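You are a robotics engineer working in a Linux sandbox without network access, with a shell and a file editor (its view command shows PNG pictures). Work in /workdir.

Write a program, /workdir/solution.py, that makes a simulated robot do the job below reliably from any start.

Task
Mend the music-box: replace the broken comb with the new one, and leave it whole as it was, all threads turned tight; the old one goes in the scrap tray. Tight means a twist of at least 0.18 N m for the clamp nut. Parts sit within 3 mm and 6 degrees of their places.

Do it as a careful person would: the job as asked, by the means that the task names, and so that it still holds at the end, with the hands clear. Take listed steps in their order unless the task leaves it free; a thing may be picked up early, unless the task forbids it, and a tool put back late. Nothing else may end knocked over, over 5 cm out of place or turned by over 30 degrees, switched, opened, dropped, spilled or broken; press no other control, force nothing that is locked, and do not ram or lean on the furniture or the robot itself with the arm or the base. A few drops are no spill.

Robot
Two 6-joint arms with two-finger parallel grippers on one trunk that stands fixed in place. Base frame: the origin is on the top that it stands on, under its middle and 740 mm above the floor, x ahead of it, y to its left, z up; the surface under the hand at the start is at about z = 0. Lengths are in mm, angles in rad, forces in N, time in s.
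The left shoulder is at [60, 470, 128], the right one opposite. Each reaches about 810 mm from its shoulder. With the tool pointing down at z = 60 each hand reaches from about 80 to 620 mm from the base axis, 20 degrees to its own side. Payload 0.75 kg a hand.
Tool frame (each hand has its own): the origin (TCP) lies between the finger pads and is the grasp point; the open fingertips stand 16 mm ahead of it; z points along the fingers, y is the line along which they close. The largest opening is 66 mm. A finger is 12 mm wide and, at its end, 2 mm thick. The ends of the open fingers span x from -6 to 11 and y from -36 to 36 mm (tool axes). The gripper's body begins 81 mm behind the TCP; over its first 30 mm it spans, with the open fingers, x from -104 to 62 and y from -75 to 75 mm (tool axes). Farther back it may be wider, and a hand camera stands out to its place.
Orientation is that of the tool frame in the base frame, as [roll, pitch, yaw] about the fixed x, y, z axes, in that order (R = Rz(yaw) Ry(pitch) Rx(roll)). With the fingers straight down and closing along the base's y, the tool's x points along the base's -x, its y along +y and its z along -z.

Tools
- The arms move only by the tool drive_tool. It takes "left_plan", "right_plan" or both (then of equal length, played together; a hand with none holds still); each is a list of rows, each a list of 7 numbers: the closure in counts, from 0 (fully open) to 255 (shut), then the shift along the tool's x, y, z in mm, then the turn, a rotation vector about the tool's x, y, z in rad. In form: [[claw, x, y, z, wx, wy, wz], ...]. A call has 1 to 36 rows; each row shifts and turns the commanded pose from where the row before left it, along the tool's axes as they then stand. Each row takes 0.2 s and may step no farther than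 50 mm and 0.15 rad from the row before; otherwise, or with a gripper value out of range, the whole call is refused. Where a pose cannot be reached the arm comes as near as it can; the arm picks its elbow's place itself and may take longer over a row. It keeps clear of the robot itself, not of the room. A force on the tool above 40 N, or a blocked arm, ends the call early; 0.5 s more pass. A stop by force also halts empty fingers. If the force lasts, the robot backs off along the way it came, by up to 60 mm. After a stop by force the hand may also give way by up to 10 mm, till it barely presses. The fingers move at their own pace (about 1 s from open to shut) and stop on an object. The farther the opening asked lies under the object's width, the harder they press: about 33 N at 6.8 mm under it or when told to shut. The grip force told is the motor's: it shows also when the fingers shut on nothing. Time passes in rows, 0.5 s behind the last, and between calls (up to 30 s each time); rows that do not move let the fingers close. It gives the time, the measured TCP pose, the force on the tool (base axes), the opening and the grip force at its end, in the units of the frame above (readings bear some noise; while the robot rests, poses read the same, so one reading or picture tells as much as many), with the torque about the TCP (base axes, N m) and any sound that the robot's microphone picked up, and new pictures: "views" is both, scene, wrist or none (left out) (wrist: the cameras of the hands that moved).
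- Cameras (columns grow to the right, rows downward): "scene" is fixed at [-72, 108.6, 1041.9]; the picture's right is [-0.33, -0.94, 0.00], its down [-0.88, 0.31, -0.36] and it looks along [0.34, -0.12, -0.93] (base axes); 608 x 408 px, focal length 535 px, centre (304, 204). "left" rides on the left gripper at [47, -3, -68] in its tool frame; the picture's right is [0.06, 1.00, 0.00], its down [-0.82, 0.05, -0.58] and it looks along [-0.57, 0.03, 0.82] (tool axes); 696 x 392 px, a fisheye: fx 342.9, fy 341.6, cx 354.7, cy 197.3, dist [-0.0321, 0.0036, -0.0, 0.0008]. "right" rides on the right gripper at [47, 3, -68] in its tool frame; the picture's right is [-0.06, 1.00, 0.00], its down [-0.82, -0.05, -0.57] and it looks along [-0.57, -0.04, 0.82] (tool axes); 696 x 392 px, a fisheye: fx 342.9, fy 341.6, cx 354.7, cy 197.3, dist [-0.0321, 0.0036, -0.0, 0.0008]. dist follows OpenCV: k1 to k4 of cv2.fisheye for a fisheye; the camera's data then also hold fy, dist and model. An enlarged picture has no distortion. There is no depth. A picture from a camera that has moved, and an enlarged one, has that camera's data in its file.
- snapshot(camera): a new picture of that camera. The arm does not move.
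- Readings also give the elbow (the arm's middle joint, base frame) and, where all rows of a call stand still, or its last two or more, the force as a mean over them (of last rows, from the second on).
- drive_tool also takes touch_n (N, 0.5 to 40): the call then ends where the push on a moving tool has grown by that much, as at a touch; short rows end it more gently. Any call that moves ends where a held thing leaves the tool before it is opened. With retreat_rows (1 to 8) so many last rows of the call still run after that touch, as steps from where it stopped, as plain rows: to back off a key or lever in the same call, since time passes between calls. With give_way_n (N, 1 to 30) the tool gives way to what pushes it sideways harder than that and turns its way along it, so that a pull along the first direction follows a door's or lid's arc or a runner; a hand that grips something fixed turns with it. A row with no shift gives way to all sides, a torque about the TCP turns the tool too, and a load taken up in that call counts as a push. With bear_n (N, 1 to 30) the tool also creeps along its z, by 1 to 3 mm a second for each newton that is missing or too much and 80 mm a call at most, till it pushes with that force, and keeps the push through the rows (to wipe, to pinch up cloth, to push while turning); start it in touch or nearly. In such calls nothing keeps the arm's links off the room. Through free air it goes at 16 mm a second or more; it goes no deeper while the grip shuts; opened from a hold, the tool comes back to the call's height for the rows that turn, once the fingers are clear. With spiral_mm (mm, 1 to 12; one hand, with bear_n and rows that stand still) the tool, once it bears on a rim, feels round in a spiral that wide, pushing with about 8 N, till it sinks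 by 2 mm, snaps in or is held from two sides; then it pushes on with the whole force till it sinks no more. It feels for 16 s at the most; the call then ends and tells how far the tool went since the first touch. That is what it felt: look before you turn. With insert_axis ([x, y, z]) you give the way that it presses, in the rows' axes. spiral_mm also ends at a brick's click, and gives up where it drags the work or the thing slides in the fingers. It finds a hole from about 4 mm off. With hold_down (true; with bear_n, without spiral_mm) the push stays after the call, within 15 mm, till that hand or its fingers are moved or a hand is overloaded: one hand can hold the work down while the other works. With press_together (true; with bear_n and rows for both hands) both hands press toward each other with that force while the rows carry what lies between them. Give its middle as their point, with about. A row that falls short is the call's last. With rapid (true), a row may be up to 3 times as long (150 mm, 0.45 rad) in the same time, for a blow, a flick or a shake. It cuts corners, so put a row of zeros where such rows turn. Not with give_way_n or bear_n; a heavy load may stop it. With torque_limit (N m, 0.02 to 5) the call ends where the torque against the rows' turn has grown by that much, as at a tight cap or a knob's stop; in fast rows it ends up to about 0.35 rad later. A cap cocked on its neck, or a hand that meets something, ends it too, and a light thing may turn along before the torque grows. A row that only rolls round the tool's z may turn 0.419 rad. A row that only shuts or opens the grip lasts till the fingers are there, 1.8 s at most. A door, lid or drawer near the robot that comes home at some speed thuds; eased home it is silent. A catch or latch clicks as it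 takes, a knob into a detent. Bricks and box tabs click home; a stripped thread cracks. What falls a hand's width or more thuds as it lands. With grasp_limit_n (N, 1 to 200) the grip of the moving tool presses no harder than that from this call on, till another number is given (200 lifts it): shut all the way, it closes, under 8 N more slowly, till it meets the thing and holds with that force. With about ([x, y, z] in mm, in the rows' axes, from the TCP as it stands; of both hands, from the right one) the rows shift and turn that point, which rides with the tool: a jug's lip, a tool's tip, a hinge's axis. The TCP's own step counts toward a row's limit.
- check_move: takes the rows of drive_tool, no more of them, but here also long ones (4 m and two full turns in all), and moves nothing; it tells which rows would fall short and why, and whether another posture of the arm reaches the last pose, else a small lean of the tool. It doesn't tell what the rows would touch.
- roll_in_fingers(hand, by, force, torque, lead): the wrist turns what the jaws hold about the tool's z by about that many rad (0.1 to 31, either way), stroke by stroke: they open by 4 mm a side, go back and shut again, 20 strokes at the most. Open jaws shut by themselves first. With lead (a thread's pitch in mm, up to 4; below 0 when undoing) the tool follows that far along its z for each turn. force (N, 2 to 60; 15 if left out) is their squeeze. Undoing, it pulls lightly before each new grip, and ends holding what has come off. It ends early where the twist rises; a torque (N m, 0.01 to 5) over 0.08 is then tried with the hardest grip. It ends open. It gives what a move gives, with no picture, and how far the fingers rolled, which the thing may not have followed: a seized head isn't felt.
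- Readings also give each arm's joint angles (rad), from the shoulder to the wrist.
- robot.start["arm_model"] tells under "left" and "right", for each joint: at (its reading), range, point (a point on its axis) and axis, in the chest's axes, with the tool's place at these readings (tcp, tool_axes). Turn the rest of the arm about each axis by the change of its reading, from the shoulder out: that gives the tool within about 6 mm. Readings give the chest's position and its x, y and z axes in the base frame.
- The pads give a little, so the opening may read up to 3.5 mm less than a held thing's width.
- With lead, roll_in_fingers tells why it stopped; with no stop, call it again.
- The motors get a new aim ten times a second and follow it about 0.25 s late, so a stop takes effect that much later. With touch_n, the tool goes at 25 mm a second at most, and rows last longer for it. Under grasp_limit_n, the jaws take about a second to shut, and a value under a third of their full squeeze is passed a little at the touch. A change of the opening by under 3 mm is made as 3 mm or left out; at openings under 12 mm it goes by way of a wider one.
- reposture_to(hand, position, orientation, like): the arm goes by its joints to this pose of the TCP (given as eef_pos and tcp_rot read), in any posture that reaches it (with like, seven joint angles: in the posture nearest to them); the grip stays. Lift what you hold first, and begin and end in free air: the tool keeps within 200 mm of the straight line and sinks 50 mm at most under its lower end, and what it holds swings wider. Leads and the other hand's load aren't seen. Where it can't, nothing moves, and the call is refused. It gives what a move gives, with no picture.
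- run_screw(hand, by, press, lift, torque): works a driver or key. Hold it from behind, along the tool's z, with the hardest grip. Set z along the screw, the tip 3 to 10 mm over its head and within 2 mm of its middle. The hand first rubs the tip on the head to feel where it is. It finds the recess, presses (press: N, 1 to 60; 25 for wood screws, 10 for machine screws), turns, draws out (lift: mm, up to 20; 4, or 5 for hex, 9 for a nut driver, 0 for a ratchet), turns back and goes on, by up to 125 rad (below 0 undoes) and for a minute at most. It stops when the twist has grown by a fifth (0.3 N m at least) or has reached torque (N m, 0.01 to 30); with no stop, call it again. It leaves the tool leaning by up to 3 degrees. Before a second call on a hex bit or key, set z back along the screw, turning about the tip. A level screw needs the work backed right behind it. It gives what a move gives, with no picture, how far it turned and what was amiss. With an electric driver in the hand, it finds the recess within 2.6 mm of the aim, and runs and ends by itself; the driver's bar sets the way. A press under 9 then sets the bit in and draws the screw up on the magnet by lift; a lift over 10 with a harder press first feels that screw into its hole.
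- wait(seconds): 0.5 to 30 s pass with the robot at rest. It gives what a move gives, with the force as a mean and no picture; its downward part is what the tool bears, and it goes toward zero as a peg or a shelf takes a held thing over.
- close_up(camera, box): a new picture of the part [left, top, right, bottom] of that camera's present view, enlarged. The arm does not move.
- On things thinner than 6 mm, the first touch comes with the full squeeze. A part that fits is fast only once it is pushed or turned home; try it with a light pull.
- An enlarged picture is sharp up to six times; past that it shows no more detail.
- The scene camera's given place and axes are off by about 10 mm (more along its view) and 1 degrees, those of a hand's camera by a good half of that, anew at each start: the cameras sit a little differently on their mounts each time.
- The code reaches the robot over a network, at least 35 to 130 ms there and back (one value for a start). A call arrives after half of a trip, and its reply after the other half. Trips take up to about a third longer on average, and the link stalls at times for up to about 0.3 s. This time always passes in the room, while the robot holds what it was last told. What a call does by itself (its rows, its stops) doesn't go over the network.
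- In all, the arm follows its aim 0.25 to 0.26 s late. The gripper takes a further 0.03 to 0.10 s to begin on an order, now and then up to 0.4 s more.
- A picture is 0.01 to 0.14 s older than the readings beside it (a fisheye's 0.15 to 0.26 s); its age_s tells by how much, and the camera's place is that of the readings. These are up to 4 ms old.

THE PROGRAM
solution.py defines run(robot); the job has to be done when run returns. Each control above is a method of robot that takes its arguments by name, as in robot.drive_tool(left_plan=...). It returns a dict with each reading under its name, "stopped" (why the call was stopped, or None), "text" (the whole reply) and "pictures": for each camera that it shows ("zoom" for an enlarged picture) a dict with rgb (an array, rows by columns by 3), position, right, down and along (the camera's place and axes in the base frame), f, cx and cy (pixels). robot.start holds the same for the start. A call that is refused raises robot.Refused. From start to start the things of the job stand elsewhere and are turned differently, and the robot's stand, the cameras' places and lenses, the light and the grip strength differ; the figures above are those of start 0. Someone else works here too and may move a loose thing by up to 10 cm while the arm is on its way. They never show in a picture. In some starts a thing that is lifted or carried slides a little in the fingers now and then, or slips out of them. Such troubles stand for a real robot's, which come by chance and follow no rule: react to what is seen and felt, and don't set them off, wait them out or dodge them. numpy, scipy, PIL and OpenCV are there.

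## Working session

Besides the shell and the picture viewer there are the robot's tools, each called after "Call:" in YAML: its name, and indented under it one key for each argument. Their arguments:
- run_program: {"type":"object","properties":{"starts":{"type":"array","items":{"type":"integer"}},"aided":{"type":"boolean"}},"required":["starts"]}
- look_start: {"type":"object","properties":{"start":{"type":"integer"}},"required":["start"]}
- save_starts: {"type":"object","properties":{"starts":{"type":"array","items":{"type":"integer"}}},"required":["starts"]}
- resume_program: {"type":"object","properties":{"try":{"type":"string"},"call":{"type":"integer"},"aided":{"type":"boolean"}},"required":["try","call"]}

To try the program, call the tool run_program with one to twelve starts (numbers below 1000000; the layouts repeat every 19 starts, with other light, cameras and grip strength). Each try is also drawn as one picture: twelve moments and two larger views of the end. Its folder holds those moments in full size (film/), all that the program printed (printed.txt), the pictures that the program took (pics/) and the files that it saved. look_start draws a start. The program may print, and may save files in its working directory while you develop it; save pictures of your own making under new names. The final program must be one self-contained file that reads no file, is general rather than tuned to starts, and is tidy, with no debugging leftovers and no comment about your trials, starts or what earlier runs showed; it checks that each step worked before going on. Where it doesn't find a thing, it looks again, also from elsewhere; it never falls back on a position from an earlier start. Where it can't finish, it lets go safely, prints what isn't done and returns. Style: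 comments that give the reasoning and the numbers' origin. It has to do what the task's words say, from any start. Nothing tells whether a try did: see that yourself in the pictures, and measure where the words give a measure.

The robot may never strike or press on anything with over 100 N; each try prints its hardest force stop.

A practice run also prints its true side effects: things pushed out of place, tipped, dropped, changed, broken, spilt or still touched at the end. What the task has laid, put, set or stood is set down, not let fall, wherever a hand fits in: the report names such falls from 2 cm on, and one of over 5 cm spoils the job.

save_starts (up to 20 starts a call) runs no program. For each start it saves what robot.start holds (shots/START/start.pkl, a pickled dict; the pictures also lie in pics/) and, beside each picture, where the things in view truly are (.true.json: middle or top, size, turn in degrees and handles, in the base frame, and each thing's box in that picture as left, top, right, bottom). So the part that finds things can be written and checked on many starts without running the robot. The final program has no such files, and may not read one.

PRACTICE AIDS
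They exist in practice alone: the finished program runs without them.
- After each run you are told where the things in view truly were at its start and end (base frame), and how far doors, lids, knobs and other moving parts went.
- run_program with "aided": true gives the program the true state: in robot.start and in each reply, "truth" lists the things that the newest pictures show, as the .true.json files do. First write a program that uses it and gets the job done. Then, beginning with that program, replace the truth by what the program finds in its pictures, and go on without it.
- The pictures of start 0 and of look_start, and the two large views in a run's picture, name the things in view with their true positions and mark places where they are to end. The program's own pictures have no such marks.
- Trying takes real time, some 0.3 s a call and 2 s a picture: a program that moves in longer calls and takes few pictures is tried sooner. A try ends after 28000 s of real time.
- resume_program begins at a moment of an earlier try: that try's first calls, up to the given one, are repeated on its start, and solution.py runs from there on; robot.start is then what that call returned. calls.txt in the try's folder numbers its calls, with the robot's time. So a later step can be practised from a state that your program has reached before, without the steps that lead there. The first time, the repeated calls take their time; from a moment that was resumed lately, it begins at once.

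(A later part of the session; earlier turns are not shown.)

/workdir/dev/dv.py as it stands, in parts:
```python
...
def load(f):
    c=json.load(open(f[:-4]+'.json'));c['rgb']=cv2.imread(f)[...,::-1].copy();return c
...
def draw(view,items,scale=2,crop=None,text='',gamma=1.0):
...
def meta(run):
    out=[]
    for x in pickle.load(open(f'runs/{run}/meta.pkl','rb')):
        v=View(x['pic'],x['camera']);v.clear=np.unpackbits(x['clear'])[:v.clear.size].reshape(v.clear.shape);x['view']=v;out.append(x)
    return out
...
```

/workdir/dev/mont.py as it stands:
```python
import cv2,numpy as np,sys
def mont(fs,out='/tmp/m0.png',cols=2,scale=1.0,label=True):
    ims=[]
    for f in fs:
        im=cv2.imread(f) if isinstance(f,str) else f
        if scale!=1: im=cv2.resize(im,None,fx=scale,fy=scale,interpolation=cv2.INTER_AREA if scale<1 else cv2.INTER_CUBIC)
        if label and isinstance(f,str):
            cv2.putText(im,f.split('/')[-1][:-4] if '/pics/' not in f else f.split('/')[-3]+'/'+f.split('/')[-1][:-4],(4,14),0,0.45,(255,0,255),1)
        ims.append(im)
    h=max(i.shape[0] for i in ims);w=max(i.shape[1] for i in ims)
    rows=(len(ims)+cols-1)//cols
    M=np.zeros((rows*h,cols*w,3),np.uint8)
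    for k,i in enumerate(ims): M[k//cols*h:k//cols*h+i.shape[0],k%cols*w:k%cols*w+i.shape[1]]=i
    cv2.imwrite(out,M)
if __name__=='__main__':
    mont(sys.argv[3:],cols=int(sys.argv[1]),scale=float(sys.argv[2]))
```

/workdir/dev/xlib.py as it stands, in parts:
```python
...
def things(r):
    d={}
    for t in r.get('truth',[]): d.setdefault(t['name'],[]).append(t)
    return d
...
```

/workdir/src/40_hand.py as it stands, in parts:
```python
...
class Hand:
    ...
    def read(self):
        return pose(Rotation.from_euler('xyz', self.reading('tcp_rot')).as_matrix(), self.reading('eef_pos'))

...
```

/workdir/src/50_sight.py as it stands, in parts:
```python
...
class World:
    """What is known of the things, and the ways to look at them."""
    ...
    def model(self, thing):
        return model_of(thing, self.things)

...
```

```bash
cd /workdir && cat >> dev/dv.py <<'E'
class _R:
    def __init__(s): s.start=pickle.load(open('/workdir/shots/0/start.pkl','rb'))
def world(x):
    w=World(_R())
    for t,(h,l) in zip(w.things,x['things']): t.holder={None:None,'box':w.box,'left':w.left,'right':w.right}[h];t.local=l
    class H: place=x['tool']
    for t in w.things:
        if t.holder is getattr(w,x['side']): t.holder=H
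    return w
def show(run,idx,scale=1.,crop=None,gamma=1.):
    M=meta(run);out=[]
    for i in idx:
        if i>=len(M): continue
        x=M[i];items=[];v=x['view']
        if 'things' in x:
            w=world(x);items=[(w.model(w.things[k]),p) for k,p,_ in x['fits']]
        out.append(draw(v,items,scale,crop,text=f"{run} #{i} "+' '.join(f'{s:.2f}' for *_,s in x['fits']),gamma=gamma))
    return out
E
for s in 1 5; do echo == $s; head -40 runs/015_start$s/log.txt | cut -c1-230; done
python - <<'E'
exec(open('dev/dv.py').read())
mont(sum((show(f'015_start{s}',[0,1,2],.9) for s in(0,1,5,13,17)),[]),cols=3)
E
```

```text
== 1
  #0 see right new comb True 0.73 n=108 d=[ 4.45  7.34 -1.34 -1.77 -1.11  5.55] tcp=[ 72.37   4.34 145.96] sp=[0.26 0.13 0.49 1.01 0.32 0.15]
  #1 see right new comb True 0.70 n=93 d=[-0.73  4.02 -0.93  0.22 -0.36  0.16] tcp=[ 77.54 -17.4   68.13] sp=[0.19 0.5  0.82 0.4  0.25 0.12]
  #2 see right new comb True 0.59 n=78 d=[-0.05 -0.41  0.29  0.13 -0.11 -0.49] tcp=[ 74.79 -18.61  29.72] sp=[0.35 0.23 0.74 0.39 0.27 0.1 ]
servo [ 2.56  0.79 -0.78 -0.27 -0.14 -0.17]
  #3 see right new comb True 0.63 n=82 d=[ 0.1   0.04  0.32  0.07 -0.11  0.21] tcp=[ 75.27 -19.01  32.44] sp=[0.26 0.19 0.54 0.31 0.19 0.1 ]
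servo [ 2.09  0.37  1.94  0.01 -0.26  0.14]
  #4 see right new comb True 0.63 n=82 d=[-0.22  0.17 -0.22  0.04 -0.02 -0.11] tcp=[ 76.78 -21.18  29.83] sp=[0.28 0.18 0.55 0.33 0.2  0.09]
servo [-0.31 -0.74 -0.67 -0.09 -0.    0.04]
low t=33.7 tool=[ 172.1  -334.5    17.03] F=[1.3 0.6 6. ] T=[-0.13  0.21 -0.08] gap=40.6 gf=0.1 stop=None
  #5 see right new comb False 0.51 n=68 d=[ 0.5   0.02  1.06 -0.08 -0.24 -0.02] tcp=[ 76.64 -21.51  17.03] sp=[0.56 0.07 0.37 0.42 0.26 0.1 ]
slide t=36.1 tool=[ 171.9  -333.7    14.93] F=[-5.2 -9.6  9.3] T=[ 0.08 -0.3  -0.12] gap=40.3 gf=0.0 stop=None
  #6 see right new comb False 0.52 n=70 d=[ 0.51  0.04  0.67 -0.02 -0.2  -0.13] tcp=[ 75.88 -21.84  14.93] sp=[0.57 0.06 0.36 0.42 0.3  0.1 ]
   truth [('new comb', [210.0, -271.0, 5.0], -101.0, 0)]
slide t=37.8 tool=[ 172.2  -333.4    14.83] F=[ -6.2 -14.7  14. ] T=[-0.02 -0.33 -0.22] gap=40.3 gf=0.0 stop=None
  #7 see right new comb False 0.50 n=67 d=[ 0.47  0.    0.91  0.05 -0.27 -0.05] tcp=[ 75.54 -21.6   14.83] sp=[0.54 0.07 0.33 0.41 0.27 0.1 ]
   truth [('new comb', [210.0, -271.0, 5.0], -101.0, 0)]
slide t=39.5 tool=[ 172.2  -333.1    14.63] F=[ -7.8 -17.8  19.7] T=[-0.11 -0.4  -0.29] gap=40.0 gf=0.1 stop=None
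  #8 see right new comb True 0.56 n=74 d=[ 0.19  0.    0.8   0.18 -0.17 -0.04] tcp=[ 75.43 -21.65  15.42] sp=[0.4  0.15 0.62 0.35 0.22 0.1 ]
   truth [('new comb', [210.0, -271.0, 5.0], -101.0, 0)]
slide t=41.2 tool=[ 172.3  -332.9    15.22] F=[-12.2 -23.3  29.3] T=[-0.22 -0.57 -0.3 ] gap=40.0 gf=0.1 stop=None
  #9 see right new comb False 0.55 n=73 d=[ 0.2  -0.18  0.35  0.    0.01 -0.24] tcp=[ 75.22 -21.58  15.22] sp=[0.3  0.16 0.47 0.29 0.17 0.1 ]
   truth [('new comb', [210.0, -271.0, 5.0], -101.0, 0)]
   [31 drive_tool] stops so far: 1, the hardest at 40 N | stopped in row 2 (right hand): the force on the tool passed its limit at 40 N (the readings are from after the stop); the commanded pose is now the measured one
slide t=43.1 tool=[ 172.2  -332.4    15.62] F=[0.3 1.  3.2] T=[ 0.01 -0.11 -0.11] gap=40.3 gf=0.0 stop=stopped in row 2 (right hand): the force on the tool passed its limit at 40 N (the readings are from after the stop); the comma
  #10 see right new comb False 0.50 n=68 d=[ 0.2   0.04  0.03 -0.01 -0.06 -0.14] tcp=[ 74.74 -21.77  15.62] sp=[0.32 0.14 0.51 0.32 0.2  0.1 ]
   truth [('new comb', [210.0, -271.0, 5.0], -101.0, 0)]
   [33 drive_tool] stops so far: 1, the hardest at 40 N
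slide t=44.8 tool=[ 172.3  -332.4    15.52] F=[-5.9 -8.4  6.5] T=[ 0.12 -0.18 -0.11] gap=40.3 gf=0.0 stop=None
  #11 see right new comb False 0.53 n=71 d=[ 0.08 -0.23  0.04  0.03 -0.01 -0.17] tcp=[ 74.73 -21.67  15.52] sp=[0.32 0.13 0.52 0.32 0.21 0.09]
   truth [('new comb', [210.0, -271.0, 5.0], -101.0, 0)]
   [35 drive_tool] stops so far: 1, the hardest at 40 N
slide t=46.5 tool=[ 172.4  -332.1    15.42] F=[-7.2 -9.7 10.2] T=[ 0.04 -0.28 -0.1 ] gap=40.0 gf=0.1 stop=None
  #12 see right new comb False 0.49 n=67 d=[ 0.34 -0.01  0.25 -0.28  0.29 -0.1 ] tcp=[ 74.41 -21.62  15.42] sp=[0.47 0.07 0.31 0.37 0.27 0.09]
   truth [('new comb', [210.0, -271.0, 5.0], -101.0, 0)]
   [37 drive_tool] stops so far: 1, the hardest at 40 N
slide t=48.0 tool=[ 172.4  -331.9    15.32] F=[ -7.9 -14.3  14.8] T=[-0.04 -0.32 -0.2 ] gap=40.0 gf=0.0 stop=None
  #13 see right new comb False 0.51 n=69 d=[ 0.1  -0.02  0.27  0.02  0.02 -0.09] tcp=[ 74.22 -21.65  15.32] sp=[0.33 0.15 0.56 0.34 0.22 0.1 ]
   truth [('new comb', [210.0, -271.0, 5.0], -101.0, 0)]
   [39 drive_tool] stops so far: 1, the hardest at 40 N
  #14 held new comb 0.28 n=13 [-71.58  17.51 -13.08   0.05   2.04   2.96] gap 0.0
== 5
  #0 see right new comb True 0.81 n=120 d=[-10.81   9.46   1.88   0.78  -2.23  -1.42] tcp=[ 56.28   3.23 152.68] sp=[0.22 0.1  0.45 0.65 0.3  0.12]
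  #1 see right new comb True 0.85 n=106 d=[-2.7  -3.45  0.23  0.86 -0.19  1.71] tcp=[ 73.65 -21.39  68.21] sp=[0.2  0.37 0.72 0.29 0.22 0.09]
  #2 see right new comb True 0.79 n=95 d=[ 0.65 -1.66 -2.9  -0.05  0.04  0.4 ] tcp=[ 77.08 -23.98  25.92] sp=[0.55 0.17 0.78 0.28 0.23 0.1 ]
servo [-3.04  0.91 -4.58  0.27  0.06  0.63]
  #3 see right new comb True 0.80 n=97 d=[-0.2  -0.04  0.07 -0.01  0.06 -0.06] tcp=[ 75.93 -22.24  30.09] sp=[0.38 0.18 0.58 0.25 0.18 0.1 ]
servo [-0.96  0.79 -0.41  0.13 -0.05  0.28]
low t=28.3 tool=[ 352.2  -341.5    16.79] F=[ 2.5 -0.2  5. ] T=[-0.19  0.27  0.05] gap=40.2 gf=0.0 stop=None
  #4 see right new comb True 0.80 n=97 d=[ 0.11 -0.04 -0.14 -0.14  0.06  0.12] tcp=[ 75.17 -21.94  16.65] sp=[0.44 0.15 0.54 0.23 0.17 0.1 ]
slide t=30.0 tool=[ 352.2  -341.3    15.95] F=[-11.9  -5.9   9.8] T=[-0.06 -0.31 -0.07] gap=40.0 gf=0.1 stop=None
  #5 see right new comb True 0.80 n=92 d=[-0.1   0.11 -0.1  -0.03  0.04 -0.1 ] tcp=[ 74.9  -21.95  15.85] sp=[0.38 0.14 0.47 0.24 0.16 0.1 ]
   truth [('new comb', [413.0, -294.0, 5.0], -124.0, 0)]
slide t=31.1 tool=[ 352.5  -341.1    15.85] F=[-13.7  -7.4  11.9] T=[-0.08 -0.3  -0.15] gap=39.8 gf=0.1 stop=None
  #6 see right new comb True 0.77 n=77 d=[ 0.03  0.16  0.06 -0.2  -0.14 -0.06] tcp=[ 74.59 -21.67  15.9 ] sp=[0.37 0.13 0.47 0.31 0.19 0.09]
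   truth [('new comb', [413.0, -294.0, 5.0], -124.0, 0)]
slide t=32.2 tool=[ 352.7 -340.7   15.8] F=[-15.7  -9.4  15.6] T=[-0.12 -0.33 -0.2 ] gap=39.6 gf=0.0 stop=None
  #7 see right new comb True 0.70 n=72 d=[0.41 0.04 0.38 0.28 0.21 0.33] tcp=[ 74.56 -21.71  16.18] sp=[0.38 0.13 0.49 0.32 0.2  0.09]
   truth [('new comb', [413.0, -294.0, 5.0], -124.0, 0)]
slide t=33.3 tool=[ 352.9  -340.5    16.28] F=[-17.8 -11.1  15.5] T=[-0.13 -0.32 -0.27] gap=39.6 gf=0.0 stop=None
  #8 see right new comb True 0.80 n=80 d=[-0.04  0.04 -0.01 -0.08 -0.22 -0.26] tcp=[ 74.24 -21.62  16.27] sp=[0.37 0.13 0.48 0.31 0.19 0.09]
   truth [('new comb', [413.0, -294.0, 5.0], -124.0, 0)]
slide t=34.4 tool=[ 353.2  -340.2    16.17] F=[-21.7 -12.3  19.7] T=[-0.26 -0.28 -0.32] gap=39.3 gf=0.1 stop=None
  #9 see right new comb True 0.78 n=78 d=[ 0.06  0.12  0.15 -0.09 -0.11 -0.06] tcp=[ 73.88 -21.44  16.32] sp=[0.35 0.13 0.47 0.3  0.19 0.09]
   truth [('new comb', [413.0, -294.0, 5.0], -124.0, 0)]
slide t=35.5 tool=[ 353.4  -340.     16.42] F=[-24.6 -14.7  21. ] T=[-0.3 -0.2 -0.4] gap=39.1 gf=0.1 stop=None
  #10 see right new comb True 0.78 n=78 d=[ 0.26  0.15  0.16  0.07 -0.04  0.19] tcp=[ 73.86 -21.25  16.58] sp=[0.35 0.13 0.48 0.31 0.2  0.09]
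   truth [('new comb', [413.0, -294.0, 5.0], -124.0, 0)]
slide t=36.6 tool=[ 353.6  -339.7    16.58] F=[-27.  -15.7  23.3] T=[-0.29 -0.24 -0.45] gap=39.1 gf=0.1 stop=None
  #11 see right new comb True 0.80 n=80 d=[ 0.09  0.11  0.11 -0.16 -0.03 -0.22] tcp=[ 73.59 -21.16  16.69] sp=[0.33 0.12 0.46 0.3  0.19 0.09]
   truth [('new comb', [413.0, -294.0, 5.0], -124.0, 0)]
   [36 drive_tool] stops so far: 1, the hardest at 40 N | stopped in row 2 (right hand): the force on the tool passed its limit at 40 N (the readings are from after the stop); the commanded pose is now the measured one
slide t=37.7 tool=[ 353.8  -339.3    16.89] F=[4.7 2.1 6.1] T=[-0.15  0.18 -0.07] gap=39.8 gf=0.1 stop=stopped in row 2 (right hand): the force on the tool passed its limit at 40 N (the readings are from after the stop); the comma
  #12 see right new comb True 0.76 n=77 d=[ 0.14 -0.04  0.03 -0.07 -0.12  0.11] tcp=[ 73.29 -21.27  16.91] sp=[0.33 0.12 0.47 0.3  0.19 0.09]
   truth [('new comb', [413.0, -294.0, 5.0], -124.0, 0)]
   [38 drive_tool] stops so far: 1, the hardest at 40 N
  #13 held new comb 0.48 n=11 [-75.44  15.09 -13.72   1.17   1.93   3.93] gap 0.0
   [40 drive_tool] stops so far: 1, the hardest at 40 N
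  #14 held new comb 0.00 n=0 [-75.44  15.09 -13.72   1.17   1.93   3.93] gap 0.0
   truth [('new comb', [413.0, -294.0, 5.0], -124.0, 0)]
   [42 wait] stops so far: 1, the hardest at 40 N
  #15 held new comb 0.00 n=0 [-75.44  15.09 -13.72   1.17   1.93   3.93] gap 0.0
```

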